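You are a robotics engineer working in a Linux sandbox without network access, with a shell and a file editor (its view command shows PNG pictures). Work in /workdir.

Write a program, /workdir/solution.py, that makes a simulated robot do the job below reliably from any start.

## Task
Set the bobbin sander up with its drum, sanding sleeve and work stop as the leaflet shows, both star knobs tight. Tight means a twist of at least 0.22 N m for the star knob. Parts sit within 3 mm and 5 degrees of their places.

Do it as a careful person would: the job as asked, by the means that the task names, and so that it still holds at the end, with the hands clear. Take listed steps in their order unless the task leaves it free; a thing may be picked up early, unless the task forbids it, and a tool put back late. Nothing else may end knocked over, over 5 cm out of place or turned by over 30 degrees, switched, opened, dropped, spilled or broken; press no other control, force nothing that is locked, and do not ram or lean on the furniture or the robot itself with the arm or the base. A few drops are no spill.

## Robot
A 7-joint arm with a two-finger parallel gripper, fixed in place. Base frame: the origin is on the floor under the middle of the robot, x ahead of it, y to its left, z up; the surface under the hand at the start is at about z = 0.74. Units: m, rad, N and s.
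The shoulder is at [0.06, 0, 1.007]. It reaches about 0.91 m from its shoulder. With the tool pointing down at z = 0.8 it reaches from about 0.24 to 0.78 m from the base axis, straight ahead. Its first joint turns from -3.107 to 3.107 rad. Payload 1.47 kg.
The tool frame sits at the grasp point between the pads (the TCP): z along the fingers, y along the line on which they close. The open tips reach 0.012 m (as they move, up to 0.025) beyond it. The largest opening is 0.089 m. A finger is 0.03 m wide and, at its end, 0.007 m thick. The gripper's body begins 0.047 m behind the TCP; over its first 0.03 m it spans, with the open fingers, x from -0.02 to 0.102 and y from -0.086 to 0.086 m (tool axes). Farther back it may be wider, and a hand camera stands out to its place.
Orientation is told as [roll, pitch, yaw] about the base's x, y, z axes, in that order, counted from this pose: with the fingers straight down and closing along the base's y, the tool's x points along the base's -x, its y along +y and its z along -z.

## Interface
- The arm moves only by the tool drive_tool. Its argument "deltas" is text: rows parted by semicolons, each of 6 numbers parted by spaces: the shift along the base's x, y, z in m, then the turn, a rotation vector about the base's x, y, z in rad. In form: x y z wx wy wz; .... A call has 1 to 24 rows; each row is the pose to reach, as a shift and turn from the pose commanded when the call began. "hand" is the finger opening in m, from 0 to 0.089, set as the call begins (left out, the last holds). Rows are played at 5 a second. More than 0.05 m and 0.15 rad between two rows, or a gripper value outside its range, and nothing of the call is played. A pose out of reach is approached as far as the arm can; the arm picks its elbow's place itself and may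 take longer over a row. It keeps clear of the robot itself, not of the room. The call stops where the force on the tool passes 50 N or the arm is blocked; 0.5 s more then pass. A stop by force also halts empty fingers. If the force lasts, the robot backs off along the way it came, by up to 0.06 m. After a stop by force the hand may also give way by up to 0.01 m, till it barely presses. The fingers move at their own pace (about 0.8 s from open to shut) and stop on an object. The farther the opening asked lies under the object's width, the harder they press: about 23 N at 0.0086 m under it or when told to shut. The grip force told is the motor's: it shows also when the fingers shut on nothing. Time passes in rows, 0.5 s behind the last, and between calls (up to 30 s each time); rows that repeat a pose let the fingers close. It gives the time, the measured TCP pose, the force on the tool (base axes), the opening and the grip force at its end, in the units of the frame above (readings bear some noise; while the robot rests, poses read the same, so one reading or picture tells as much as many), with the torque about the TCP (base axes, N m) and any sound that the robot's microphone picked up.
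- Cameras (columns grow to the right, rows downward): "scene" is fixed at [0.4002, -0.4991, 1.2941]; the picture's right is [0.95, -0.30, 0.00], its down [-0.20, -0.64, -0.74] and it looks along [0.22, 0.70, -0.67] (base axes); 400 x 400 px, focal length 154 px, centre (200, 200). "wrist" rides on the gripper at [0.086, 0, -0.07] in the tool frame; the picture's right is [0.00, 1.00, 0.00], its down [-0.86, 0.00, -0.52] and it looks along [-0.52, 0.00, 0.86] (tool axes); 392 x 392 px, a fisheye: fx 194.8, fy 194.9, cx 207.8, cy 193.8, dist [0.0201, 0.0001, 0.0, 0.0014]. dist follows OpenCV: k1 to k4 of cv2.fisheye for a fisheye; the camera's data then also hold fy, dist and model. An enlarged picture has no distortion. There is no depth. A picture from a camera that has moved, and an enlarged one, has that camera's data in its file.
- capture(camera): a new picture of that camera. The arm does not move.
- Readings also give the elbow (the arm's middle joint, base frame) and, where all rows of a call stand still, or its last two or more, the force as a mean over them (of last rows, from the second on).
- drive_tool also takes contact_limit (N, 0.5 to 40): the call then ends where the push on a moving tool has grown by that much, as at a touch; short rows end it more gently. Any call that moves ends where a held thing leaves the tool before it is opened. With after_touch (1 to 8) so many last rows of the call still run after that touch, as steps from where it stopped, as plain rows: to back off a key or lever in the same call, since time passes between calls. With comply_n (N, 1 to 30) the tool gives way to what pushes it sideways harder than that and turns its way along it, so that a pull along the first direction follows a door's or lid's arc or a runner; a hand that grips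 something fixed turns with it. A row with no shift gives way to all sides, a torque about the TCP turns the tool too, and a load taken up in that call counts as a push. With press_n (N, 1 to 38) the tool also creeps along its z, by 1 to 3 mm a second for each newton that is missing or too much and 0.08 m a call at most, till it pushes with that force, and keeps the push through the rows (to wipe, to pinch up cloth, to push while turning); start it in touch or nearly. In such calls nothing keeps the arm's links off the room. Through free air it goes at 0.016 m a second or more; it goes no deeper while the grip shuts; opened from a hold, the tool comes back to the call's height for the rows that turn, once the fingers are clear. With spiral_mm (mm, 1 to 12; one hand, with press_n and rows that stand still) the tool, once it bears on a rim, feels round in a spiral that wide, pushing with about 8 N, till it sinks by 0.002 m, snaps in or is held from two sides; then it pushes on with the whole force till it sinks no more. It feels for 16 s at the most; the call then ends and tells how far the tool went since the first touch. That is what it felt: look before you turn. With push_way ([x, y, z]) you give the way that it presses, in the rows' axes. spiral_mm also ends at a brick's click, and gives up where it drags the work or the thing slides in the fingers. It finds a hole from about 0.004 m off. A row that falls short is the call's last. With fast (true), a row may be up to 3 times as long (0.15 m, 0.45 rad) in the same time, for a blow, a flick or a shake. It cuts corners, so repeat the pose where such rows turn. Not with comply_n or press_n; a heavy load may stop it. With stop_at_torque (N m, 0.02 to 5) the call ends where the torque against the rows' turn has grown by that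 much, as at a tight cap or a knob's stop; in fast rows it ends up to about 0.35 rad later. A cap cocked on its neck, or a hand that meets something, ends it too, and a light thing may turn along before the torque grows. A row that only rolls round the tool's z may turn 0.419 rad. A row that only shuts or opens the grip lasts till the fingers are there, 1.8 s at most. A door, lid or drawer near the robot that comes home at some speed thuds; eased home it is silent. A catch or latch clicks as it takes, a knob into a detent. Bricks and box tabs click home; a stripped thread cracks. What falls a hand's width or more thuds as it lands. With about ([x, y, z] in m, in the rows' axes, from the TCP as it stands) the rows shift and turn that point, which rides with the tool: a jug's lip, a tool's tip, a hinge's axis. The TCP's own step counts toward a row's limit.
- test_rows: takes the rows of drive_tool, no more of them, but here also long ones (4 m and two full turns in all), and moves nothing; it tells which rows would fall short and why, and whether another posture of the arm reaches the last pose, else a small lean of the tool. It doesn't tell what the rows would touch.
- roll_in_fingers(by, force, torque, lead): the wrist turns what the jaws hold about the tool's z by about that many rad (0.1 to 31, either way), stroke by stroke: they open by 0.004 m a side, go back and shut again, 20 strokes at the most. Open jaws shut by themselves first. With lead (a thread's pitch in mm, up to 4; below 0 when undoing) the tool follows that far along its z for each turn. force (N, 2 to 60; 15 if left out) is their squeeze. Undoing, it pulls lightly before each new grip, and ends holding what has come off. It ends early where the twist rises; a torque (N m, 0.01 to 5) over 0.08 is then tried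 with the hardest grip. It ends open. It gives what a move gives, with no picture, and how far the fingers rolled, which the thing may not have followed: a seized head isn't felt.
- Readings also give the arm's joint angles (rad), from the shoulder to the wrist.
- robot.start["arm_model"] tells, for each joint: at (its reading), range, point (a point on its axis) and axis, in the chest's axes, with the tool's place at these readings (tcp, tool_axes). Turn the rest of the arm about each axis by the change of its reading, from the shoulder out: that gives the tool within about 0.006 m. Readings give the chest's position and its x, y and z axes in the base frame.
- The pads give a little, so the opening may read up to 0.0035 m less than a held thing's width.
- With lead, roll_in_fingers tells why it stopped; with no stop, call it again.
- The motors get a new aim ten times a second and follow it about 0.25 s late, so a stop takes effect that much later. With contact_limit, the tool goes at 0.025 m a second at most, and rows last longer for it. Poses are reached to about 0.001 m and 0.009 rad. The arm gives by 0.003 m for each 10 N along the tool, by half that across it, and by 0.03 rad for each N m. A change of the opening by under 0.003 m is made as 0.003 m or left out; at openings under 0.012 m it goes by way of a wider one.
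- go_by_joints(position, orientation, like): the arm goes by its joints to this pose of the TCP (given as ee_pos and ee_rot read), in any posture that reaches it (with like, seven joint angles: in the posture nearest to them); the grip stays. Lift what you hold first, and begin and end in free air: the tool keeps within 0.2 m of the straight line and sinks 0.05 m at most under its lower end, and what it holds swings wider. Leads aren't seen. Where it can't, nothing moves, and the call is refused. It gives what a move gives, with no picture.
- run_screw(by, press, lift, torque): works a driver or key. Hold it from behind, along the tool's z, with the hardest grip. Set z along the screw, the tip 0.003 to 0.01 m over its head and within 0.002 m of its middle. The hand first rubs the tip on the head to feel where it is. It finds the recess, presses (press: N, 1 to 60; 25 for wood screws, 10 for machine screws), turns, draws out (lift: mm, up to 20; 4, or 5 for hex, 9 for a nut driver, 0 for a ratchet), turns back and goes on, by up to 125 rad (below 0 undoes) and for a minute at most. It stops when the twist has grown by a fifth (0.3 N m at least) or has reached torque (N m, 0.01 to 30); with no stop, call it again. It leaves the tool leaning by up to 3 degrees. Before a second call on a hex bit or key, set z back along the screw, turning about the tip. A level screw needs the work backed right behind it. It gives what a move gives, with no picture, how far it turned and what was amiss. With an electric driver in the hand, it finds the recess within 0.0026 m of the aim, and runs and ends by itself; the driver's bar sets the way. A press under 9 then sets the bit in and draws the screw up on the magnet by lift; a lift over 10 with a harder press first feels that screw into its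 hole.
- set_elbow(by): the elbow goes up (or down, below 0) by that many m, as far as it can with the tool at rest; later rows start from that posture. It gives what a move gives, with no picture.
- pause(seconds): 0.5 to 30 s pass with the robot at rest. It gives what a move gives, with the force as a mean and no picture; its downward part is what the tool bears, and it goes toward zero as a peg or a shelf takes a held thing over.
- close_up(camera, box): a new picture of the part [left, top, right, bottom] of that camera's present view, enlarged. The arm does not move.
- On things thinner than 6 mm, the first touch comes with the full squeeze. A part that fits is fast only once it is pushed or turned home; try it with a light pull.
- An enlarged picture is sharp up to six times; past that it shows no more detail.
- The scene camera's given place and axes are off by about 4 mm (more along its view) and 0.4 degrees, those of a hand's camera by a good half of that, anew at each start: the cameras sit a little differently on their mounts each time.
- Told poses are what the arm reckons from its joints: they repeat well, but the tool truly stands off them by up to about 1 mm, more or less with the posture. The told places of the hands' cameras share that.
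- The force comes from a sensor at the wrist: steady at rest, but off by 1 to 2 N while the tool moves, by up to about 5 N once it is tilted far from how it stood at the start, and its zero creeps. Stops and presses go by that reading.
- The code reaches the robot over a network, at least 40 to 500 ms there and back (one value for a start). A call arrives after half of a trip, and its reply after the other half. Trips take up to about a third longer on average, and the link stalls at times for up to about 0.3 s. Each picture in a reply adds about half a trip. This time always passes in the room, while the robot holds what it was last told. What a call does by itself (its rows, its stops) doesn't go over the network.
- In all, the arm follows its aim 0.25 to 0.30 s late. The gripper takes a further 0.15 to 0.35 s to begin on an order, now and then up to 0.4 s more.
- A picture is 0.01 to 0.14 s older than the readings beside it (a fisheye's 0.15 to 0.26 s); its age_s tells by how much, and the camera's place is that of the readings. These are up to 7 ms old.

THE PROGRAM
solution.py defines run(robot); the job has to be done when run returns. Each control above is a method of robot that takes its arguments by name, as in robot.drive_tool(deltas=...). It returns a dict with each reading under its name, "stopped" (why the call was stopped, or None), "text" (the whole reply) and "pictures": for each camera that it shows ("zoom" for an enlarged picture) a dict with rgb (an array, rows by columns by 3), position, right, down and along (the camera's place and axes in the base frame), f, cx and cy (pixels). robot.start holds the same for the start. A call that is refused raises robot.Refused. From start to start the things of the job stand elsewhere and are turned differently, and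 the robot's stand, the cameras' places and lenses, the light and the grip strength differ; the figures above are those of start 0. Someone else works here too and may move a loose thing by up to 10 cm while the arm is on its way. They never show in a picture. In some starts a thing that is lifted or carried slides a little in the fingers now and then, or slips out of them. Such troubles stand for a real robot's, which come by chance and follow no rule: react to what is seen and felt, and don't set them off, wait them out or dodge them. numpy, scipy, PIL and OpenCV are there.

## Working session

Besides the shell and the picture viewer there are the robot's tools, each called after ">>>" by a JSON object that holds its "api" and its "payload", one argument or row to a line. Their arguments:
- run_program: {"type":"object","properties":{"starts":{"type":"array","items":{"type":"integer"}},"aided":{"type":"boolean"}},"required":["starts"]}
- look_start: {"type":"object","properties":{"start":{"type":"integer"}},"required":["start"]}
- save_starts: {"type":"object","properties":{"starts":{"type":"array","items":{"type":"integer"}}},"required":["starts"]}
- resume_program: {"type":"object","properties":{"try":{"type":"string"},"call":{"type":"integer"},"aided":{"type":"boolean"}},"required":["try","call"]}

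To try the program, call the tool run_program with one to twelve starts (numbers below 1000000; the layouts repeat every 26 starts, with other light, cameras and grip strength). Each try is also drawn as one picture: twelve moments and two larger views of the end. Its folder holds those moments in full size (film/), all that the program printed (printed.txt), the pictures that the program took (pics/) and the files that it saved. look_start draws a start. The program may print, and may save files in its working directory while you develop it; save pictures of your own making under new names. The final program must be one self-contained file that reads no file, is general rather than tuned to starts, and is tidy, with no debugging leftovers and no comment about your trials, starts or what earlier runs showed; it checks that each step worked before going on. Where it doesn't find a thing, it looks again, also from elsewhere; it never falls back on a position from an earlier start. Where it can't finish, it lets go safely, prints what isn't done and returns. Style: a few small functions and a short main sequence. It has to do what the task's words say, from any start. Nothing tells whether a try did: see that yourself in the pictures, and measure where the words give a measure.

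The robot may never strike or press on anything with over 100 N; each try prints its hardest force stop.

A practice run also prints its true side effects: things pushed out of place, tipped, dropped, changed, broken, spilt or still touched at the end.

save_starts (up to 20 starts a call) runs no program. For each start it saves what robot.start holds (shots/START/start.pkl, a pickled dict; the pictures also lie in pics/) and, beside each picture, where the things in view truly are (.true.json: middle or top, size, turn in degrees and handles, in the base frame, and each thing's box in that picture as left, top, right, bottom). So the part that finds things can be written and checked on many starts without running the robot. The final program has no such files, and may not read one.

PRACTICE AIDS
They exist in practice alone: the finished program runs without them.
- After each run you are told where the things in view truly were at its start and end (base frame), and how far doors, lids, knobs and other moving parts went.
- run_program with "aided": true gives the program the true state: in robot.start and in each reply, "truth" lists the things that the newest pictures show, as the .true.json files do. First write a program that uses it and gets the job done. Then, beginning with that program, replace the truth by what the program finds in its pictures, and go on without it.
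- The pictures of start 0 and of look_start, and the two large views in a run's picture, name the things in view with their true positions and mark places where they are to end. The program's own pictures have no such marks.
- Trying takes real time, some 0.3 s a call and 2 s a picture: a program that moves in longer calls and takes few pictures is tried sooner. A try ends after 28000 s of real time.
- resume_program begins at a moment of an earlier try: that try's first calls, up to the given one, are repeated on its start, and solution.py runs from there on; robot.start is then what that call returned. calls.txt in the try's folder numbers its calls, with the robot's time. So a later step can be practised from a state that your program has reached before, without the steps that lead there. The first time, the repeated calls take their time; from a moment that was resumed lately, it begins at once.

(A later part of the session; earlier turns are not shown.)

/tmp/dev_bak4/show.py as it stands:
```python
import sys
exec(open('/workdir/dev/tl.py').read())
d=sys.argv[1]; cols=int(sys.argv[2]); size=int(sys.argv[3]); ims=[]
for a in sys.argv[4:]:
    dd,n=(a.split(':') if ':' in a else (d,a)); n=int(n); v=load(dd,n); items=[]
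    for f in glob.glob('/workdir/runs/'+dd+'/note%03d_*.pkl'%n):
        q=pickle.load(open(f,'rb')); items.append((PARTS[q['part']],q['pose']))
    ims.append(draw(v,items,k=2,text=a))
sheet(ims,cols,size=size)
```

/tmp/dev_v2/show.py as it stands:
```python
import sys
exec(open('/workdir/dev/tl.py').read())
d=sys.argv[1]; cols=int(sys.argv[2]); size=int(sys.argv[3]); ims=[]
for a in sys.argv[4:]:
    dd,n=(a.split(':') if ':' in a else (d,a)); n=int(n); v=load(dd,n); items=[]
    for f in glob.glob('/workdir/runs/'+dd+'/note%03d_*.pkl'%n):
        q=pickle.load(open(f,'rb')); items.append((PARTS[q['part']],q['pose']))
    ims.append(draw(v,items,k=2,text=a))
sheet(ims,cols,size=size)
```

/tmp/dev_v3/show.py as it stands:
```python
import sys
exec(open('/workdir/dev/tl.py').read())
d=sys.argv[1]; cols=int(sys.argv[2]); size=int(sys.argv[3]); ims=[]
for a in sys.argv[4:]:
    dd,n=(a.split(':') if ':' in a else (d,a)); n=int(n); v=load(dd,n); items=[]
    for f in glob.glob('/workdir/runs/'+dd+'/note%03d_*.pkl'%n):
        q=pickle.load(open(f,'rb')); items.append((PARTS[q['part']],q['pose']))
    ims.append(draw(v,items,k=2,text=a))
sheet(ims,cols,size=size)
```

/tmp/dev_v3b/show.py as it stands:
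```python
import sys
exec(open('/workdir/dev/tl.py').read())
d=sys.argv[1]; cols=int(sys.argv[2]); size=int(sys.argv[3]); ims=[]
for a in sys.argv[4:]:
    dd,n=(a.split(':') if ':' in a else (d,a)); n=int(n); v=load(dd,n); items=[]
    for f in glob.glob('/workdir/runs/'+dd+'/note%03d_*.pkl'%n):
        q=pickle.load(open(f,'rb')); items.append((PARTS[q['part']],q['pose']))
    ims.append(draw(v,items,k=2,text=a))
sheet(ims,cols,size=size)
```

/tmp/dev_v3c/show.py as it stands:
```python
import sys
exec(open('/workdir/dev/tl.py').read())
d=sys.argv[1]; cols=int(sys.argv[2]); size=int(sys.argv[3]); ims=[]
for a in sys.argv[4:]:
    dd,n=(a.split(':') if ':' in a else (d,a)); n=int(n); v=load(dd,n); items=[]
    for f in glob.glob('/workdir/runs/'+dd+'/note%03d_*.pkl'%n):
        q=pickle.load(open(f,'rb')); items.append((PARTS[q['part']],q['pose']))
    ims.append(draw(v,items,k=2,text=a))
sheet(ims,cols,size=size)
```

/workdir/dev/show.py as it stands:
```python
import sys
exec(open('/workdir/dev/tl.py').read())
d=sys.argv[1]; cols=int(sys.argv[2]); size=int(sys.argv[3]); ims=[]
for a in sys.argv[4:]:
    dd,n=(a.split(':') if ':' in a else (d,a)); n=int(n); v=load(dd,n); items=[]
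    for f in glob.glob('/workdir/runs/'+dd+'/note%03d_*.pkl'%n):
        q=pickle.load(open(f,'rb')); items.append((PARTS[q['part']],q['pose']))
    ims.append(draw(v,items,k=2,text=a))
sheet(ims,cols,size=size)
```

>>> {"api": "run_program", "payload": {
  "starts": [28,29,32,35,36,37,38,39],
  "aided": true
}}

```text
start 28: the program ran to its end; ended at 2393 s after 1103 calls; force stops 0; side effects: none; picture: runs/060_start28/film.png
truly, at the start (base frame, m): drum washer middle [0.482, 0.308, 0.765], turned -84.0 degrees; throat ring middle [0.583, 0.273, 0.766], turned -84.0 degrees; rubber drum middle [0.492, -0.353, 0.785], turned -114.0 degrees; sanding sleeve middle [0.58, -0.323, 0.785], turned 146.0 degrees; drum washer middle [0.49, 0.22, 0.765], turned -84.0 degrees; work stop middle [0.558, -0.21, 0.751], turned -61.0 degrees; star knob middle [0.698, -0.247, 0.753], turned 90.0 degrees; star knob middle [0.4, -0.198, 0.753], turned 94.0 degrees
truly, at the end (base frame, m): drum washer middle [0.605, 0.01, 0.849], turned -105.0 degrees; throat ring middle [0.605, 0.01, 0.762], turned -36.0 degrees; sanding sleeve middle [0.605, 0.011, 0.801], turned -33.0 degrees; work stop middle [0.605, 0.109, 0.777], turned -90.0 degrees; star knob middle [0.567, 0.11, 0.801], turned -47.0 degrees; star knob middle [0.605, 0.01, 0.865], turned 90.0 degrees; parts board middle [0.54, 0.269, 0.753], turned -84.0 degrees; leaflet middle [0.88, -0.046, 0.873], turned -81.0 degrees
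Trying again, as the lower washer was let go in practice.
Trying again, as the throat ring was let go in practice.
Trying again, as the rubber drum was let go in practice.
Trying again, as the rubber drum slipped out of the fingers.
Trying again, as the rubber drum needs another hold.
Trying again, as the sanding sleeve was let go in practice.
Trying again, as the sanding sleeve needs another hold.
Trying again, as the spindle's star knob was let go in practice.
Trying again, as the star knob had to be drawn clear.
Trying again, as the star knob had to be drawn clear.
Trying again, as the spindle's star knob needs another hold.
Trying again, as the work stop was let go in practice.
Trying again, as the stud's star knob needs another hold.
Trying again, as the stud's star knob was let go in practice.
Trying again, as the stud's star knob needs another hold.
Setting down was cut short, as the star knob slipped out of the fingers.
Trying again, as the stud's star knob needs another hold.
Setting down was cut short, as the arm stopped on its way: it fell short.
The sander is set up.

start 29: the program ran to its end; ended at 1414 s after 602 calls; force stops 0; side effects: none; picture: runs/060_start29/film.png
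truly, at the start (base frame, m): drum washer middle [0.416, 0.299, 0.765], turned -72.0 degrees; throat ring middle [0.522, 0.287, 0.766], turned -72.0 degrees; rubber drum middle [0.76, -0.233, 0.785], turned -102.0 degrees; sanding sleeve middle [0.351, -0.28, 0.785], turned -73.0 degrees; drum washer middle [0.442, 0.216, 0.765], turned -72.0 degrees; work stop middle [0.604, -0.212, 0.751], turned 120.0 degrees; star knob middle [0.606, -0.333, 0.753], turned 123.0 degrees; star knob middle [0.495, -0.307, 0.753], turned -20.0 degrees; parts board middle [0.481, 0.274, 0.753], turned -72.0 degrees
truly, at the end (base frame, m): drum washer middle [0.605, 0.011, 0.849], turned -86.0 degrees; throat ring middle [0.605, 0.01, 0.762], turned -72.0 degrees; sanding sleeve middle [0.605, 0.011, 0.801], turned -33.0 degrees; work stop middle [0.604, 0.111, 0.777], turned 90.0 degrees; star knob middle [0.567, 0.11, 0.801], turned -167.0 degrees; star knob middle [0.605, 0.01, 0.865], turned -24.0 degrees; parts board middle [0.481, 0.274, 0.753], turned -72.0 degrees; leaflet middle [0.853, 0.109, 0.873], turned -73.0 degrees
Trying again, as the lower washer was let go in practice.
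Trying again, as the throat ring was let go in practice.
Trying again, as the rubber drum was let go in practice.
Trying again, as the rubber drum needs another hold.
The sander is set up.

start 32: the program ran to its end; ended at 1980 s after 804 calls; force stops 0; side effects: none; picture: runs/060_start32/film.png
truly, at the start (base frame, m): drum washer middle [0.258, 0.61, 0.765], turned -30.0 degrees; throat ring middle [0.345, 0.671, 0.766], turned -30.0 degrees; rubber drum middle [0.704, 0.164, 0.785], turned 116.0 degrees; sanding sleeve middle [0.783, 0.25, 0.785], turned 48.0 degrees; drum washer middle [0.334, 0.565, 0.765], turned -30.0 degrees; work stop middle [0.611, 0.296, 0.751], turned -50.0 degrees; star knob middle [0.729, 0.09, 0.753], turned 153.0 degrees; star knob middle [0.484, 0.146, 0.753], turned 18.0 degrees
truly, at the end (base frame, m): drum washer middle [0.491, 0.435, 0.849], turned -46.0 degrees; throat ring middle [0.491, 0.434, 0.762], turned 177.0 degrees; sanding sleeve middle [0.491, 0.435, 0.801], turned -35.0 degrees; work stop middle [0.42, 0.505, 0.777], turned -45.0 degrees; star knob middle [0.491, 0.435, 0.865], turned 134.0 degrees; star knob middle [0.394, 0.479, 0.801], turned 119.0 degrees; parts board middle [0.324, 0.635, 0.753], turned -30.0 degrees; leaflet middle [0.708, 0.625, 0.873], turned -46.0 degrees
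Trying again, as the lower washer was let go in practice.
Trying again, as the washer slipped out of the fingers.
Trying again, as the throat ring was let go in practice.
Trying again, as the rubber drum was let go in practice.
Trying again, as the sanding sleeve was let go in practice.
Trying again, as the spindle's star knob was let go in practice.
Trying again, as the work stop was let go in practice.
Trying again, as the stud's star knob was let go in practice.
Trying again, as the star knob does not lie between the fingers as expected.
Trying again, as the star knob does not lie between the fingers as expected.
Trying again, as the stud's star knob needs another hold.
The sander is set up.

start 35: the program ran to its end; ended at 1379 s after 563 calls; force stops 0; side effects: none; picture: runs/060_start35/film.png
truly, at the start (base frame, m): drum washer middle [0.422, 0.42, 0.765], turned -111.0 degrees; throat ring middle [0.497, 0.344, 0.766], turned -111.0 degrees; rubber drum middle [0.412, -0.108, 0.785], turned 93.0 degrees; sanding sleeve middle [0.682, -0.099, 0.785], turned 153.0 degrees; drum washer middle [0.39, 0.338, 0.765], turned -111.0 degrees; work stop middle [0.544, -0.09, 0.751], turned 77.0 degrees; star knob middle [0.582, -0.171, 0.753], turned -9.0 degrees; star knob middle [0.362, 0.071, 0.753], turned -122.0 degrees
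truly, at the end (base frame, m): drum washer middle [0.555, 0.11, 0.849], turned -166.0 degrees; throat ring middle [0.555, 0.11, 0.762], turned -127.0 degrees; sanding sleeve middle [0.555, 0.11, 0.801], turned -158.0 degrees; work stop middle [0.555, 0.21, 0.777], turned 90.0 degrees; star knob middle [0.517, 0.21, 0.801], turned 14.0 degrees; star knob middle [0.555, 0.11, 0.865], turned -125.0 degrees; parts board middle [0.457, 0.36, 0.753], turned -111.0 degrees; leaflet middle [0.776, 0.187, 0.873], turned -94.0 degrees
Trying again, as the lower washer was let go in practice.
Trying again, as the throat ring was let go in practice.
Trying again, as the sanding sleeve was let go in practice.
Trying again, as the upper washer was let go in practice.
Trying again, as the stud's star knob was let go in practice.
The sander is set up.

start 36: the program ran to its end; ended at 2191 s after 970 calls; force stops 0; side effects: none; picture: runs/060_start36/film.png
truly, at the start (base frame, m): drum washer middle [0.048, 0.662, 0.765], turned -39.0 degrees; throat ring middle [0.143, 0.71, 0.766], turned -39.0 degrees; rubber drum middle [0.322, 0.198, 0.785], turned -121.0 degrees; sanding sleeve middle [0.631, 0.413, 0.785], turned -40.0 degrees; drum washer middle [0.117, 0.607, 0.765], turned -39.0 degrees; work stop middle [0.262, 0.334, 0.751], turned -127.0 degrees; star knob middle [0.463, 0.237, 0.753], turned 164.0 degrees; star knob middle [0.76, 0.461, 0.753], turned -45.0 degrees; parts board middle [0.117, 0.677, 0.753], turned -39.0 degrees
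truly, at the end (base frame, m): throat ring middle [0.385, 0.54, 0.762], turned -33.0 degrees; sanding sleeve middle [0.385, 0.542, 0.801], turned 55.0 degrees; drum washer middle [0.386, 0.541, 0.849], turned -57.0 degrees; work stop middle [0.314, 0.611, 0.777], turned 135.0 degrees; star knob middle [0.385, 0.541, 0.865], turned 155.0 degrees; star knob middle [0.288, 0.585, 0.801], turned 59.0 degrees; parts board middle [0.117, 0.677, 0.753], turned -39.0 degrees; leaflet middle [0.513, 0.804, 0.873], turned -56.0 degrees
Trying again, as the washer slipped out of the fingers.
Trying again, as the washer slipped out of the fingers.
Trying again, as the washer does not lie between the fingers as expected.
Trying again, as the washer slipped out of the fingers.
Trying again, as the washer does not lie between the fingers as expected.
Trying again, as the rubber drum was let go in practice.
Trying again, as the sanding sleeve was let go in practice.
Trying again, as the washer does not lie between the fingers as expected.
Trying again, as the washer does not lie between the fingers as expected.
Trying again, as the washer does not lie between the fingers as expected.
Trying again, as the washer had to be drawn clear.
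Trying again, as the upper washer was let go in practice.
Trying again, as the stud's star knob needs another hold.
Setting down was cut short, as the star knob slipped out of the fingers.
Trying again, as the stud's star knob needs another hold.
The sander is set up.

start 37: the program ran to its end; ended at 1677 s after 717 calls; force stops 0; side effects: none; picture: runs/060_start37/film.png
truly, at the start (base frame, m): drum washer middle [0.583, 0.538, 0.765], turned -113.0 degrees; throat ring middle [0.654, 0.459, 0.766], turned -113.0 degrees; rubber drum middle [0.716, -0.052, 0.785], turned 76.0 degrees; sanding sleeve middle [0.6, -0.26, 0.785], turned 13.0 degrees; drum washer middle [0.548, 0.457, 0.765], turned -113.0 degrees; work stop middle [0.423, -0.166, 0.751], turned -138.0 degrees; star knob middle [0.546, 0.036, 0.753], turned 161.0 degrees; star knob middle [0.325, 0.036, 0.753], turned -75.0 degrees; parts board middle [0.615, 0.476, 0.753], turned -113.0 degrees
truly, at the end (base frame, m): throat ring middle [0.555, 0.21, 0.762], turned -154.0 degrees; sanding sleeve middle [0.555, 0.211, 0.801], turned 55.0 degrees; drum washer middle [0.555, 0.21, 0.849], turned -154.0 degrees; work stop middle [0.555, 0.311, 0.777], turned -90.0 degrees; star knob middle [0.555, 0.21, 0.865], turned -2.0 degrees; star knob middle [0.517, 0.31, 0.801], turned -30.0 degrees; parts board middle [0.615, 0.476, 0.753], turned -113.0 degrees; leaflet middle [0.855, 0.255, 0.873], turned -89.0 degrees
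Trying again, as the lower washer was let go in practice.
Trying again, as the sanding sleeve was let go in practice.
Trying again, as the washer had to be drawn clear.
Trying again, as the spindle's star knob was let go in practice.
Trying again, as the spindle's star knob needs another hold.
Trying again, as the spindle's star knob needs another hold.
Trying again, as the spindle's star knob needs another hold.
Trying again, as the star knob slipped out of the fingers.
The sander is set up.

start 38: the program ran to its end; ended at 1734 s after 820 calls; force stops 0; side effects: none; picture: runs/060_start38/film.png
truly, at the start (base frame, m): drum washer middle [0.595, 0.404, 0.765], turned -89.0 degrees; throat ring middle [0.693, 0.361, 0.766], turned -89.0 degrees; rubber drum middle [0.587, -0.12, 0.785], turned 179.0 degrees; sanding sleeve middle [0.533, -0.252, 0.785], turned -104.0 degrees; drum washer middle [0.596, 0.316, 0.765], turned -89.0 degrees; work stop middle [0.368, -0.192, 0.751], turned 132.0 degrees; star knob middle [0.41, -0.343, 0.753], turned -77.0 degrees; star knob middle [0.716, -0.231, 0.753], turned -149.0 degrees
truly, at the end (base frame, m): drum washer middle [0.605, 0.06, 0.849], turned 174.0 degrees; throat ring middle [0.605, 0.06, 0.762], turned 163.0 degrees; sanding sleeve middle [0.604, 0.06, 0.801], turned -74.0 degrees; work stop middle [0.605, 0.16, 0.777], turned 90.0 degrees; star knob middle [0.567, 0.16, 0.801], turned 134.0 degrees; star knob middle [0.605, 0.06, 0.865], turned -87.0 degrees; parts board middle [0.65, 0.36, 0.753], turned -89.0 degrees; leaflet middle [0.889, 0.076, 0.873], turned -80.0 degrees
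Trying again, as the throat ring was let go in practice.
Trying again, as the rubber drum was let go in practice.
Trying again, as the rubber drum needs another hold.
Trying again, as the rubber drum needs another hold.
Trying again, as the upper washer was let go in practice.
Trying again, as the spindle's star knob was let go in practice.
Trying again, as the spindle's star knob needs another hold.
Trying again, as the work stop was let go in practice.
Trying again, as the stud's star knob was let go in practice.
Trying again, as the stud's star knob needs another hold.
The sander is set up.

start 39: the program ran to its end; ended at 1463 s after 635 calls; force stops 1, the hardest at 50 N; side effects: none; picture: runs/060_start39/film.png
truly, at the start (base frame, m): drum washer middle [0.522, 0.401, 0.765], turned -59.0 degrees; throat ring middle [0.627, 0.413, 0.766], turned -59.0 degrees; rubber drum middle [0.727, -0.236, 0.785], turned 34.0 degrees; sanding sleeve middle [0.275, -0.207, 0.785], turned -146.0 degrees; drum washer middle [0.567, 0.326, 0.765], turned -59.0 degrees; work stop middle [0.439, -0.129, 0.751], turned 171.0 degrees; star knob middle [0.514, -0.283, 0.753], turned 108.0 degrees; star knob middle [0.564, -0.092, 0.753], turned -142.0 degrees
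truly, at the end (base frame, m): drum washer middle [0.555, 0.11, 0.849], turned 122.0 degrees; throat ring middle [0.555, 0.11, 0.762], turned -98.0 degrees; sanding sleeve middle [0.555, 0.11, 0.801], turned -82.0 degrees; work stop middle [0.555, 0.211, 0.777], turned -90.0 degrees; star knob middle [0.517, 0.21, 0.801], turned 134.0 degrees; star knob middle [0.555, 0.11, 0.865], turned -132.0 degrees; parts board middle [0.591, 0.391, 0.753], turned -59.0 degrees; leaflet middle [0.824, 0.151, 0.873], turned -91.0 degrees
Trying again, as the lower washer was let go in practice.
Trying again, as the rubber drum was let go in practice.
Trying again, as the sanding sleeve was let go in practice.
Trying again, as the spindle's star knob was let go in practice.
Trying again, as the work stop was let go in practice.
Trying again, as the work stop had to be drawn clear.
Trying again, as the work stop had to be drawn clear.
The sander is set up.
```

```bash
cd /workdir; grep -n -v '^  #' runs/060_start36/log.txt | grep -v 'spot \|colour\|NOTE\|check' | cut -c1-190 | awk '/STEP throat/{f=1} /STEP upper/{f=0} /STEP spindle/{exit} !f' | head -70
```

```text
58:S [0.3855 0.541  0.766 ] 44.987806391534555 errors [ 0.  -0.7  0.6  0.8  0.6 -0.8  0.2  2.7 -0.4 -0.5  3.5 -6.9  0.1] board None
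59:STEP lower washer
60:    hold washer 0.0 [ 0.6062  1.4786  0.7843 -0.0823  0.7    -0.    ] (0.068,) 0.251
72:    close washer @43 [0.1167 0.6058 0.765 ] q=0.87 tilt=[0. 0.] | true [0.117, 0.607, 0.765] tilt 0 yaw -39.0 err=[-0.3 -1.2  0. ]
73:    hold washer 0.0 [ 0.6051  1.478   0.7841 -0.0817  0.6998 -0.    ] (0.068,) 0.252
80:    between washer @49 [0.1169 0.6059 0.765 ] q=0.92 tilt=[0. 0.] | true [0.117, 0.607, 0.765] tilt 0 yaw -39.0 err=[-0.1 -1.1  0. ]
85:TROUBLE the washer slipped out of the fingers
102:    guess washer @63 [0.3737 0.432  0.769 ] q=0.21 tilt=[ 0. -0.] | true [0.126, 0.551, 0.752] tilt 20 yaw -38.0 err=[ 247.7 -119.    17. ]
110:    hold washer 3.0 [ 0.6605  1.5939  0.7852 -0.5467  0.7     0.0001] (0.068,) 0.179
121:    close washer @73 [0.0482 0.661  0.765 ] q=0.83 tilt=[ 0. -0.] | true [0.048, 0.662, 0.765] tilt 0 yaw -39.0 err=[ 0.2 -1.   0. ]
122:    hold washer 0.0 [ 0.6578  1.5888  0.7841 -0.0182  0.7    -0.0003] (0.068,) 0.201
130:    between washer @80 [0.0486 0.661  0.765 ] q=0.92 tilt=[0. 0.] | true [0.048, 0.662, 0.765] tilt 0 yaw -39.0 err=[ 0.6 -1.   0. ]
135:TROUBLE the washer slipped out of the fingers
153:    guess washer @95 [0.3737 0.4321 0.769 ] q=0.20 tilt=[-0. -0.] | true [0.126, 0.547, 0.752] tilt 20 yaw -36.0 err=[ 247.7 -114.9   17. ]
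178:    guess washer @105 [0.3621 0.679  0.769 ] q=0.27 tilt=[-0.  0.] | true [0.126, 0.547, 0.752] tilt 20 yaw -36.0 err=[236.1 132.   17. ]
180:    guess washer @106 [0.4087 0.3953 0.769 ] q=0.29 tilt=[-0. -0.] | true [0.126, 0.547, 0.752] tilt 20 yaw -36.0 err=[ 282.7 -151.7   17. ]
182:    guess washer @107 [0.3754 0.4292 0.769 ] q=0.30 tilt=[ 0. -0.] | true [0.126, 0.547, 0.752] tilt 20 yaw -36.0 err=[ 249.4 -117.8   17. ]
183:    hold washer 0.0 [ 0.5412  1.4369  0.7824 -0.0406  0.7     0.    ] (0.068,) 0.314
197:    unseen washer @113 [0.1303 0.5423 0.755 ] q=0.16 tilt=[-0.  0.] | true [0.126, 0.547, 0.752] tilt 20 yaw -36.0 err=[ 4.3 -4.7  3. ]
198:    hold washer 3.7 [ 0.551   1.5513  0.7672 -0.6786  0.9    -0.    ] (0.068,) 0.282
209:    guess washer @120 [0.0797 0.557  0.743 ] q=0.78 tilt=[0. 0.] | true [0.079, 0.557, 0.751] tilt 18 yaw -53.0 err=[ 0.7 -0.  -8. ]
211:    guess washer @121 [0.1284 0.5461 0.743 ] q=0.49 tilt=[-0. -0.] | true [0.126, 0.547, 0.752] tilt 20 yaw -36.0 err=[ 2.4 -0.9 -9. ]
213:    close washer @122 [0.0797 0.5568 0.743 ] q=0.76 tilt=[0. 0.] | true [0.079, 0.557, 0.751] tilt 18 yaw -53.0 err=[ 0.7 -0.2 -8. ]
214:    hold washer 3.0 [ 0.5554  1.5379  0.7681 -0.6654  0.6998 -0.0002] (0.068,) 0.269
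223:    between washer @130 [0.0792 0.5559 0.7491] q=0.82 tilt=[-13.4  -7. ] | true [0.079, 0.558, 0.75] tilt 17 yaw -53.0 err=[ 0.2 -2.1 -0.9]
224:TROUBLE the washer does not lie between the fingers as expected
246:    guess washer @144 [0.3739 0.433  0.769 ] q=0.19 tilt=[-0. -0.] | true [0.126, 0.547, 0.752] tilt 20 yaw -37.0 err=[ 247.9 -114.    17. ]
253:    hold washer 3.0 [0.5588 1.5325 0.7681 2.3073 0.7001 0.    ] (0.068,) 0.038
263:    close washer @154 [0.0802 0.5582 0.743 ] q=0.89 tilt=[0. 0.] | true [0.079, 0.557, 0.75] tilt 17 yaw -53.0 err=[ 1.2  1.2 -7. ]
264:    hold washer 3.7 [ 0.5549  1.5449  0.7672 -1.0212  0.8998  0.0001] (0.068,) 0.231
273:    between washer @162 [0.0803 0.5566 0.743 ] q=0.73 tilt=[0. 0.] | true [0.079, 0.557, 0.75] tilt 17 yaw -53.0 err=[ 1.3 -0.4 -7. ]
278:TROUBLE the washer slipped out of the fingers
300:    guess washer @180 [0.3735 0.4323 0.769 ] q=0.22 tilt=[ 0. -0.] | true [0.129, 0.543, 0.75] tilt 16 yaw -38.0 err=[ 244.5 -110.7   19. ]
307:    hold washer 3.0 [0.5489 1.4456 0.7712 0.2997 0.7    0.0001] (0.068,) 0.299
316:    close washer @189 [0.1304 0.5409 0.743 ] q=0.46 tilt=[ 0. -0.] | true [0.129, 0.543, 0.75] tilt 16 yaw -38.0 err=[ 1.4 -2.1 -7. ]
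317:    hold washer 3.0 [ 0.5437  1.4389  0.7681  0.6555  0.7003 -0.    ] (0.068,) 0.281
327:    between washer @198 [0.1305 0.5418 0.7499] q=0.83 tilt=[  7.3 -14.2] | true [0.129, 0.543, 0.75] tilt 16 yaw -38.0 err=[ 1.5 -1.2 -0.1]
328:TROUBLE the washer does not lie between the fingers as expected
356:    hold washer NONE
364:    close washer @219 [0.1298 0.5409 0.743 ] q=0.43 tilt=[ 0. -0.] | true [0.129, 0.543, 0.75] tilt 16 yaw -38.0 err=[ 0.8 -2.1 -7. ]
365:    hold washer NONE
374:    close washer @224 [0.0748 0.5588 0.743 ] q=0.80 tilt=[0. 0.] | true [0.075, 0.56, 0.743] tilt 0 yaw -41.0 err=[-0.2 -1.2  0. ]
375:    hold washer 3.0 [ 0.5575  1.5473  0.7681 -0.8492  0.6998 -0.    ] (0.068,) 0.248
383:    between washer @231 [0.0744 0.5585 0.743 ] q=0.92 tilt=[0.1 0. ] | true [0.075, 0.56, 0.743] tilt 0 yaw -41.0 err=[-0.6 -1.5  0. ]
392:    held washer @239 [0.3863 0.5407 0.8883] q=0.94 tilt=[ 0.4 -0. ] off=[ 0.1 -0.8 -1.3] rot=[ 0.2  0.3 -0. ] | true [0.386, 0.542, 0.888] tilt 1 yaw -13.0 err=[ 0.3 -1.3  0.3]
393:    line_up 1.63 0.008 [-0.6539 -1.1666 -0.3231]
399:    held washer @244 [0.3853 0.5401 0.8779] q=0.93 tilt=[0.  0.4] off=[ 0.2 -0.3  0.1] rot=[0.1 0.2 0. ] | true [0.385, 0.541, 0.878] tilt 1 yaw -13.0 err=[ 0.3 -0.9 -0.1]
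400:    line_up 0.26 0.009 [-0.4935 -0.9409 -0.2807]
402:    left 0.3 try 0 [0.0, 0.4, -1.1]
405:    lowered washer @247 [0.3859 0.5404 0.772 ] q=0.00 tilt=[ 0.1 -0. ] | true [0.386, 0.541, 0.772] tilt 1 yaw -12.0 err=[-0.1 -0.6  0. ]
417:S [0.3855 0.541  0.766 ] 44.987806391534555 errors [ 0.  -0.7  0.6  0.8  0.6 -0.8  0.2  2.7 -0.4 -0.5  3.5 -6.9  0.1] board [0.1158 0.6765]
710:STEP upper washer
711:    hold washer 0.0 [ 0.5437  1.4439  0.7686  0.3013  0.7001 -0.0001] (0.068,) 0.303
718:    close washer @439 [0.1321 0.5412 0.743 ] q=0.42 tilt=[ 0. -0.] | true [0.131, 0.543, 0.75] tilt 16 yaw -38.0 err=[ 1.1 -1.8 -7. ]
728:    hold washer 0.0 [ 0.5456  1.4429  0.7698  0.3024  0.7    -0.    ] (0.068,) 0.302
736:    close washer @451 [0.1326 0.541  0.743 ] q=0.44 tilt=[ 0. -0.] | true [0.131, 0.543, 0.75] tilt 16 yaw -38.0 err=[ 1.6 -2.  -7. ]
747:    hold washer 3.7 [ 0.5445  1.4509  0.7693  0.2944  0.9    -0.    ] (0.068,) 0.312
755:    close washer @464 [0.1319 0.5414 0.743 ] q=0.72 tilt=[-0. -0.] | true [0.131, 0.543, 0.75] tilt 16 yaw -38.0 err=[ 0.9 -1.6 -7. ]
756:    hold washer 3.0 [0.5442 1.4368 0.7681 0.4832 0.7    0.0001] (0.068,) 0.294
765:    between washer @472 [0.1324 0.5416 0.7498] q=0.85 tilt=[  8.8 -13.1] | true [0.131, 0.543, 0.75] tilt 16 yaw -38.0 err=[ 1.4 -1.4 -0.2]
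766:TROUBLE the washer does not lie between the fingers as expected
796:    hold washer 0.0 [ 0.5434  1.4443  0.7685  0.1264  0.7001 -0.0002] (0.068,) 0.307
802:    close washer @493 [0.1319 0.5413 0.743 ] q=0.40 tilt=[ 0. -0.] | true [0.131, 0.543, 0.75] tilt 16 yaw -38.0 err=[ 0.9 -1.7 -7. ]
810:    hold washer 0.0 [ 0.5458  1.4463  0.7682  0.1245  0.7    -0.    ] (0.068,) 0.305
817:    close washer @502 [0.1321 0.5411 0.743 ] q=0.43 tilt=[ 0. -0.] | true [0.131, 0.543, 0.75] tilt 16 yaw -38.0 err=[ 1.1 -1.9 -7. ]
825:    hold washer 3.0 [ 0.5494  1.4552  0.7696 -0.0589  0.7    -0.0001] (0.068,) 0.302
833:    close washer @512 [0.1314 0.5407 0.743 ] q=0.44 tilt=[ 0. -0.] | true [0.131, 0.543, 0.75] tilt 16 yaw -38.0 err=[ 0.4 -2.3 -7. ]
844:    hold washer 3.0 [ 0.549   1.4539  0.7701 -0.0577  0.7    -0.    ] (0.068,) 0.303
851:    close washer @524 [0.1316 0.5411 0.743 ] q=0.43 tilt=[ 0. -0.] | true [0.131, 0.543, 0.75] tilt 16 yaw -38.0 err=[ 0.6 -1.9 -7. ]
859:    hold washer 0.0 [ 0.5441  1.441   0.7719  0.1298  0.7    -0.    ] (0.068,) 0.308
```

```bash
cd /workdir; grep -n -i 'passed\|force on the tool' runs/060_start39/log.txt | cut -c1-420 | head; echo; grep -n -B8 -A8 'fell short\|short' runs/060_start28/log.txt | grep -v NOTE | cut -c1-330 | head -40
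```

```text
718:  #474 drive {'hand': 0, 'n': 6} t=1032.3 p=[0.505, 0.1238, 0.8848] r=[0.065, 0.97, -2.634] F=[-0.6, 0.2, -0.8] T=[0.02, -0.1, -0.03] w=0.0211 g=0.0 J=[2.0, -0.4, -1.8, 2.9, 0.1, -0.8, -0.6] mean force: [-6.99, -12.02, 11.57] stops so far: 1, the hardest at 50 N stopped in row 1: the force on the tool passed its limit at 50 N (the readings are from after the stop); the commanded pose is now the measured one

1586-    hold star knob NONE
1587-    hold star knob NONE
1588-    hold star knob NONE
1589-    hold star knob NONE
1590-    hold star knob NONE
1591-    hold star knob NONE
1592-    hold star knob 9.1 [ 0.4887  0.9551  0.7761  2.5355 -0.5     0.    ] (0.056,) 0.321
1593-  #934 drive {'contact_limit': 10, 'n': 20} t=1909.7 p=[0.4073, 0.3263, 0.799] r=[-0.005, -0.145, -2.583] F=[0.7, -0.3, -0.1] T=[0.11, 0.14, -0.04] w=0.0353 g=21.8 J=[3.1, -0.6, -2.2, 2.0, -0.5, 0.9, 0.5] 
1594:  #935 drive {'contact_limit': 10, 'n': 9} t=1913.0 p=[0.3835, 0.3859, 0.7918] r=[0.002, -0.469, -2.735] F=[1.1, 0.1, -0.3] T=[0.06, 0.2, -0.05] w=0.0353 g=22.0 J=[3.1, -1.5, -1.6, 1.5, -1.1, 1.8, 1.1] out of reach, approached as far as the arm can: row 6 (row 6: joint 1 at its end (1 is at the shoulder); short by 0.004 m a
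1595-  #936 drive {'contact_limit': 3, 'n': 20} t=1914.8 p=[0.3839, 0.3859, 0.7733] r=[0.002, -0.469, -2.733] F=[0.4, -0.2, 0.8] T=[0.08, 0.19, -0.06] w=0.0353 g=21.9 J=[3.1, -1.5, -1.6, 1.5, -1.1, 1.8, 1.0] stopped in row 6: CONTACT
1596-  #937 drive {'hand': 0.0443, 'n': 6} t=1917.2 p=[0.384, 0.3858, 0.7733] r=[0.002, -0.469, -2.733] F=[0.9, -0.1, 0.1] T=[0.09, 0.17, -0.05] w=0.0446 g=0.0 J=[3.1, -1.5, -1.6, 1.5, -1.1, 1.8, 1.0] mean force: [0.92, -0.06, 0.14]
1597:  #938 drive {'n': 3} t=1918.6 p=[0.3855, 0.384, 0.8392] r=[-0.002, -0.464, -2.74] F=[1.3, 0.1, 0.0] T=[0.04, 0.22, -0.04] w=0.0446 g=0.0 J=[3.1, -1.3, -1.7, 1.5, -0.9, 1.8, 1.0] out of reach, approached as far as the arm can: row 3 (row 3: joint 1 at its end (1 is at the shoulder); short by 0.033 m and 0.0 rad)
1598:  #939 drive {'n': 1} t=1919.6 p=[0.3869, 0.3831, 0.8641] r=[-0.002, -0.464, -2.74] F=[1.0, 0.3, 0.0] T=[0.02, 0.18, -0.03] w=0.0446 g=0.1 J=[3.1, -1.3, -1.6, 1.5, -0.9, 1.8, 1.0] out of reach, approached as far as the arm can: row 1 (row 1: joint 1 at its end (1 is at the shoulder); short by 0.008 m and 0.0 rad)
1599-  #940 drive {'hand': 0.089, 'n': 20} t=1924.3 p=[0.5613, 0.1282, 0.9308] r=[-0.002, -0.026, -2.918] F=[1.0, -0.3, 0.0] T=[0.11, 0.21, -0.02] w=0.0888 g=0.2 J=[2.3, -1.2, -1.4, 1.8, -1.1, 1.6, 0.7] 
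1600-  #941 drive {'hand': 0.089, 'n': 2} t=1925.5 p=[0.5673, 0.1121, 0.93] r=[0.003, -0.003, -2.931] F=[1.2, 0.0, 0.1] T=[0.06, 0.23, -0.03] w=0.0888 g=0.1 J=[2.2, -1.2, -1.4, 1.8, -1.2, 1.6, 0.7] 
1601-  #942 pause {'seconds': 0.5} t=1926.7 p=[0.5673, 0.1122, 0.9301] r=[0.003, -0.003, -2.931] F=[1.1, 0.2, 0.0] T=[0.04, 0.22, -0.02] w=0.0888 g=0.1 J=[2.2, -1.2, -1.4, 1.8, -1.2, 1.6, 0.7] mean force: [1.2, 0.12, 0.09]
1602-  #943 capture
1603-  #944 close_up
1604-    check star knob @944 [0.5673 0.1108 0.8042] q=0.23 tilt=[0. 0.] off=[-0.  -0.1  0.8] rot=[ -0.   -0.  -28.4] | true [0.605, 0.01, 0.865] tilt 0 yaw 90.0 err=[-37.7 100.8 -60.8]
1605-    colour 0.02
1606-    spot star knob [0.6213 0.0714 0.7795] 1.0 0.55 0.34
```

```bash
cd /workdir; sed -n 700,730p runs/060_start39/log.txt | grep -v 'spot \|NOTE' | cut -c1-330; echo; sed -n 76,90p runs/060_start36/log.txt | cut -c1-330; sed -n 131,136p runs/060_start36/log.txt | cut -c1-330;  python3 dev/show.py 060_start36 4 450 189 198 439 464
```

```text
  #463 pause {'seconds': 0.5} t=1013.6 p=[0.5552, 0.2105, 0.9317] r=[-0.004, 0.0, -2.143] F=[0.1, -0.3, -0.1] T=[0.04, 0.03, 0.01] w=0.0888 g=0.1 J=[0.3, 0.3, 0.1, 1.8, -0.0, 1.1, -0.6] mean force: [-0.03, -0.34, -0.04]
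  #464 capture
  #465 close_up
    check work stop @465 [0.5539 0.21   0.7792] q=0.07 tilt=[-0. -0.] off=[-0.3 -0.4  1.5] rot=[ 0. -0.  1.] | true [0.515, 0.141, 0.785] tilt 90 yaw 88.0 err=[38.9 69.  -5.8]
    colour 0.0
  #466 drive {'hand': 0.089, 'n': 17} t=1019.2 p=[0.5073, 0.1359, 0.8776] r=[0.007, 0.605, 2.841] F=[0.1, -0.2, -0.4] T=[0.01, 0.0, 0.02] w=0.0888 g=0.2 J=[0.1, -0.1, 0.3, 2.5, -1.1, 0.4, 1.6] 
  #467 pause {'seconds': 0.5} t=1020.3 p=[0.5071, 0.1362, 0.8775] r=[0.007, 0.604, 2.843] F=[0.1, -0.3, -0.3] T=[0.03, 0.01, 0.03] w=0.0888 g=0.1 J=[0.1, -0.1, 0.3, 2.5, -1.1, 0.4, 1.6] mean force: [0.11, -0.26, -0.24]
  #468 pause {'seconds': 0.5} t=1021.5 p=[0.5071, 0.1362, 0.8775] r=[0.007, 0.604, 2.843] F=[0.2, -0.3, -0.3] T=[0.03, 0.01, 0.02] w=0.0888 g=0.0 J=[0.1, -0.1, 0.3, 2.5, -1.1, 0.4, 1.6] mean force: [0.1, -0.28, -0.27]
  #469 capture
  #470 close_up
    close work stop @470 [0.5145 0.1405 0.783 ] q=0.91 tilt=[-10.8  56.3] | true [0.515, 0.141, 0.785] tilt 90 yaw 88.0 err=[-0.5 -0.5 -2. ]
    drag [0.4664 0.3109 0.8315 0.2127 0.95   0.    ] [-0.0057  0.0295  0.    ]
  #471 drive {'hand': 0.089, 'n': 9} t=1026.4 p=[0.491, 0.1312, 1.1005] r=[-0.004, 0.701, -2.849] F=[0.0, -0.7, -0.5] T=[0.08, -0.05, 0.07] w=0.0888 g=0.1 J=[0.6, -0.6, -0.2, 2.5, -0.3, 0.5, 0.2] 
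  #472 go_by {} t=1027.9 p=[0.4617, 0.1219, 1.0998] r=[-0.002, 0.351, -2.845] F=[0.3, -0.4, -0.3] T=[0.05, 0.04, 0.03] w=0.0888 g=0.0 J=[0.3, -0.5, 0.0, 2.2, 0.0, 1.0, -0.0] 
  #473 drive {'hand': 0.089, 'n': 10} t=1030.6 p=[0.5042, 0.1419, 0.8787] r=[0.021, 0.956, -2.608] F=[-1.9, -2.8, 5.1] T=[-0.1, -0.22, -0.03] w=0.09 g=2.8 J=[2.1, -0.5, -1.8, 2.8, 0.0, -0.7, -0.6] 
  #474 drive {'hand': 0, 'n': 6} t=1032.3 p=[0.505, 0.1238, 0.8848] r=[0.065, 0.97, -2.634] F=[-0.6, 0.2, -0.8] T=[0.02, -0.1, -0.03] w=0.0211 g=0.0 J=[2.0, -0.4, -1.8, 2.9, 0.1, -0.8, -0.6] mean force: [-6.99, -12.02, 11.57] stops so far: 1, the hardest at 50 N stopped in row 1: the force on the tool passed its limit at 50 N (t
  #475 drive {'contact_limit': 4, 'n': 7} t=1033.4 p=[0.5041, 0.124, 0.8848] r=[0.066, 0.972, -2.627] F=[-1.9, -0.2, 1.0] T=[0.03, -0.1, 0.03] w=0.042 g=0.2 J=[2.0, -0.4, -1.8, 2.9, 0.1, -0.8, -0.6] stops so far: 1, the hardest at 50 N stopped in row 1: CONTACT
  #476 drive {'press_n': 6, 'push_way': [0, 0, -1], 'n': 10} t=1036.1 p=[0.4999, 0.1524, 0.8738] r=[0.061, 0.969, -2.636] F=[-0.1, -0.6, -0.6] T=[0.08, -0.07, 0.07] w=0.042 g=0.1 J=[2.3, -0.5, -1.9, 2.8, 0.2, -0.9, -0.6] stops so far: 1, the hardest at 50 N
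  #477 drive {'n': 1} t=1037.0 p=[0.4994, 0.1529, 0.894] r=[0.061, 0.969, -2.636] F=[-0.1, -0.3, -0.5] T=[0.06, -0.07, 0.04] w=0.042 g=0.0 J=[2.1, -0.4, -1.8, 2.9, 0.2, -0.8, -0.5] stops so far: 1, the hardest at 50 N
TROUBLE the work stop had to be drawn clear
  #478 pause {'seconds': 0.5} t=1038.2 p=[0.4996, 0.1528, 0.8941] r=[0.061, 0.969, -2.634] F=[0.0, -0.5, -0.6] T=[0.07, -0.07, 0.06] w=0.042 g=0.1 J=[2.1, -0.4, -1.8, 2.9, 0.2, -0.8, -0.5] mean force: [-0.08, -0.47, -0.52] stops so far: 1, the hardest at 50 N
  #479 capture
  #480 pause {'seconds': 0.5} t=1039.6 p=[0.4996, 0.1527, 0.8941] r=[0.061, 0.969, -2.634] F=[-0.1, -0.5, -0.4] T=[0.06, -0.05, 0.06] w=0.042 g=0.0 J=[2.1, -0.4, -1.8, 2.9, 0.2, -0.8, -0.5] mean force: [-0.08, -0.47, -0.51] stops so far: 1, the hardest at 50 N
  #481 capture

  #46 pause {'seconds': 0.5} t=82.3 p=[0.1167, 0.6028, 0.7837] r=[-0.005, 0.7, -1.751] F=[0.1, 0.3, -0.4] T=[-0.01, 0.01, 0.0] w=0.0681 g=0.0 J=[1.9, 0.7, -0.6, 2.2, -0.7, -0.4, 0.9] mean force: [0.08, 0.22, -0.2]
  #47 pause {'seconds': 0.5} t=83.5 p=[0.1167, 0.6028, 0.7837] r=[-0.005, 0.7, -1.751] F=[0.0, 0.2, -0.4] T=[0.0, 0.0, -0.01] w=0.0681 g=0.1 J=[1.9, 0.7, -0.6, 2.2, -0.7, -0.4, 0.9] mean force: [0.09, 0.19, -0.18]
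  #48 capture
  #49 close_up
    between washer @49 [0.1169 0.6059 0.765 ] q=0.92 tilt=[0. 0.] | true [0.117, 0.607, 0.765] tilt 0 yaw -39.0 err=[-0.1 -1.1  0. ]
  #50 drive {'contact_limit': 4, 'n': 1} t=85.3 p=[0.1166, 0.6028, 0.7837] r=[0.005, 0.703, -1.744] F=[0.5, 0.1, -0.2] T=[-0.02, 0.05, 0.04] w=0.0681 g=0.1 J=[2.0, 0.7, -0.6, 2.2, -0.7, -0.4, 0.9] 
  #51 drive {'hand': 0.043, 'n': 6} t=87.6 p=[0.1166, 0.6027, 0.7836] r=[0.005, 0.703, -1.744] F=[0.6, -0.1, -0.2] T=[-0.01, 0.04, 0.03] w=0.0536 g=27.7 J=[2.0, 0.7, -0.6, 2.2, -0.7, -0.4, 0.9] mean force: [0.35, -0.06, -0.16]
  #52 drive {'n': 3} t=89.0 p=[0.1168, 0.6025, 0.7971] r=[0.005, 0.703, -1.744] F=[0.4, 0.0, -1.1] T=[-0.01, 0.04, 0.03] w=0.0536 g=27.5 J=[1.9, 0.6, -0.6, 2.2, -0.7, -0.4, 0.9] 
  #53 drive {'contact_limit': 10, 'n': 20} t=93.0 p=[0.1329, 0.5404, 0.8047] r=[0.001, 0.602, -1.768] F=[0.0, 0.1, -0.2] T=[-0.02, 0.0, 0.0] w=0.0429 g=0.1 J=[1.8, 0.4, -0.6, 2.4, -0.8, -0.3, 0.9] stopped in row 4: the held thing left the tool; the commanded pose is now the measured one
TROUBLE the washer slipped out of the fingers
  #54 pause {'seconds': 0.5} t=94.2 p=[0.133, 0.5404, 0.8048] r=[0.001, 0.602, -1.768] F=[0.4, 0.3, -0.4] T=[-0.02, 0.04, 0.03] w=0.0429 g=0.0 J=[1.8, 0.4, -0.5, 2.4, -0.8, -0.3, 0.9] mean force: [0.24, 0.24, -0.16]
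  #55 capture
  #56 pause {'seconds': 0.5} t=96.0 p=[0.133, 0.5404, 0.8047] r=[0.001, 0.602, -1.768] F=[0.4, 0.2, -0.3] T=[-0.02, 0.05, 0.03] w=0.0429 g=0.0 J=[1.8, 0.4, -0.5, 2.4, -0.8, -0.3, 0.9] mean force: [0.23, 0.28, -0.14]
  #57 capture
    NOTE drum washer [0.126, 0.551, 0.752] tilt 20
  #81 drive {'contact_limit': 4, 'n': 1} t=139.6 p=[0.0495, 0.6579, 0.784] r=[0.004, 0.702, -1.565] F=[0.3, -0.1, -0.1] T=[0.01, 0.05, 0.04] w=0.0676 g=0.0 J=[1.8, 0.7, -0.4, 1.9, -0.9, -0.3, 1.0] 
  #82 drive {'hand': 0.043, 'n': 6} t=141.9 p=[0.0494, 0.6576, 0.7837] r=[0.004, 0.702, -1.565] F=[-0.3, 0.2, 0.1] T=[-0.03, 0.01, 0.02] w=0.0525 g=26.0 J=[1.8, 0.7, -0.4, 1.9, -0.9, -0.3, 1.0] mean force: [0.02, 0.26, 0.11]
  #83 drive {'n': 3} t=143.3 p=[0.0487, 0.6582, 0.7982] r=[0.004, 0.702, -1.565] F=[0.2, 0.0, -1.2] T=[0.01, 0.03, 0.02] w=0.0525 g=26.3 J=[1.7, 0.7, -0.3, 1.9, -1.0, -0.3, 1.0] 
  #84 drive {'contact_limit': 10, 'n': 20} t=149.7 p=[0.1156, 0.5555, 0.8058] r=[0.007, 0.611, -1.655] F=[0.0, 0.1, -0.4] T=[0.01, 0.01, 0.0] w=0.0424 g=0.2 J=[1.8, 0.5, -0.5, 2.3, -1.0, -0.3, 1.0] stopped in row 7: the held thing left the tool; the commanded pose is now the measured one
TROUBLE the washer slipped out of the fingers
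  #85 pause {'seconds': 0.5} t=150.9 p=[0.1157, 0.5555, 0.8059] r=[0.009, 0.611, -1.655] F=[0.1, 0.1, -0.3] T=[0.01, 0.02, 0.02] w=0.0424 g=0.1 J=[1.8, 0.5, -0.5, 2.3, -1.0, -0.3, 1.0] mean force: [0.14, 0.25, -0.14]
```

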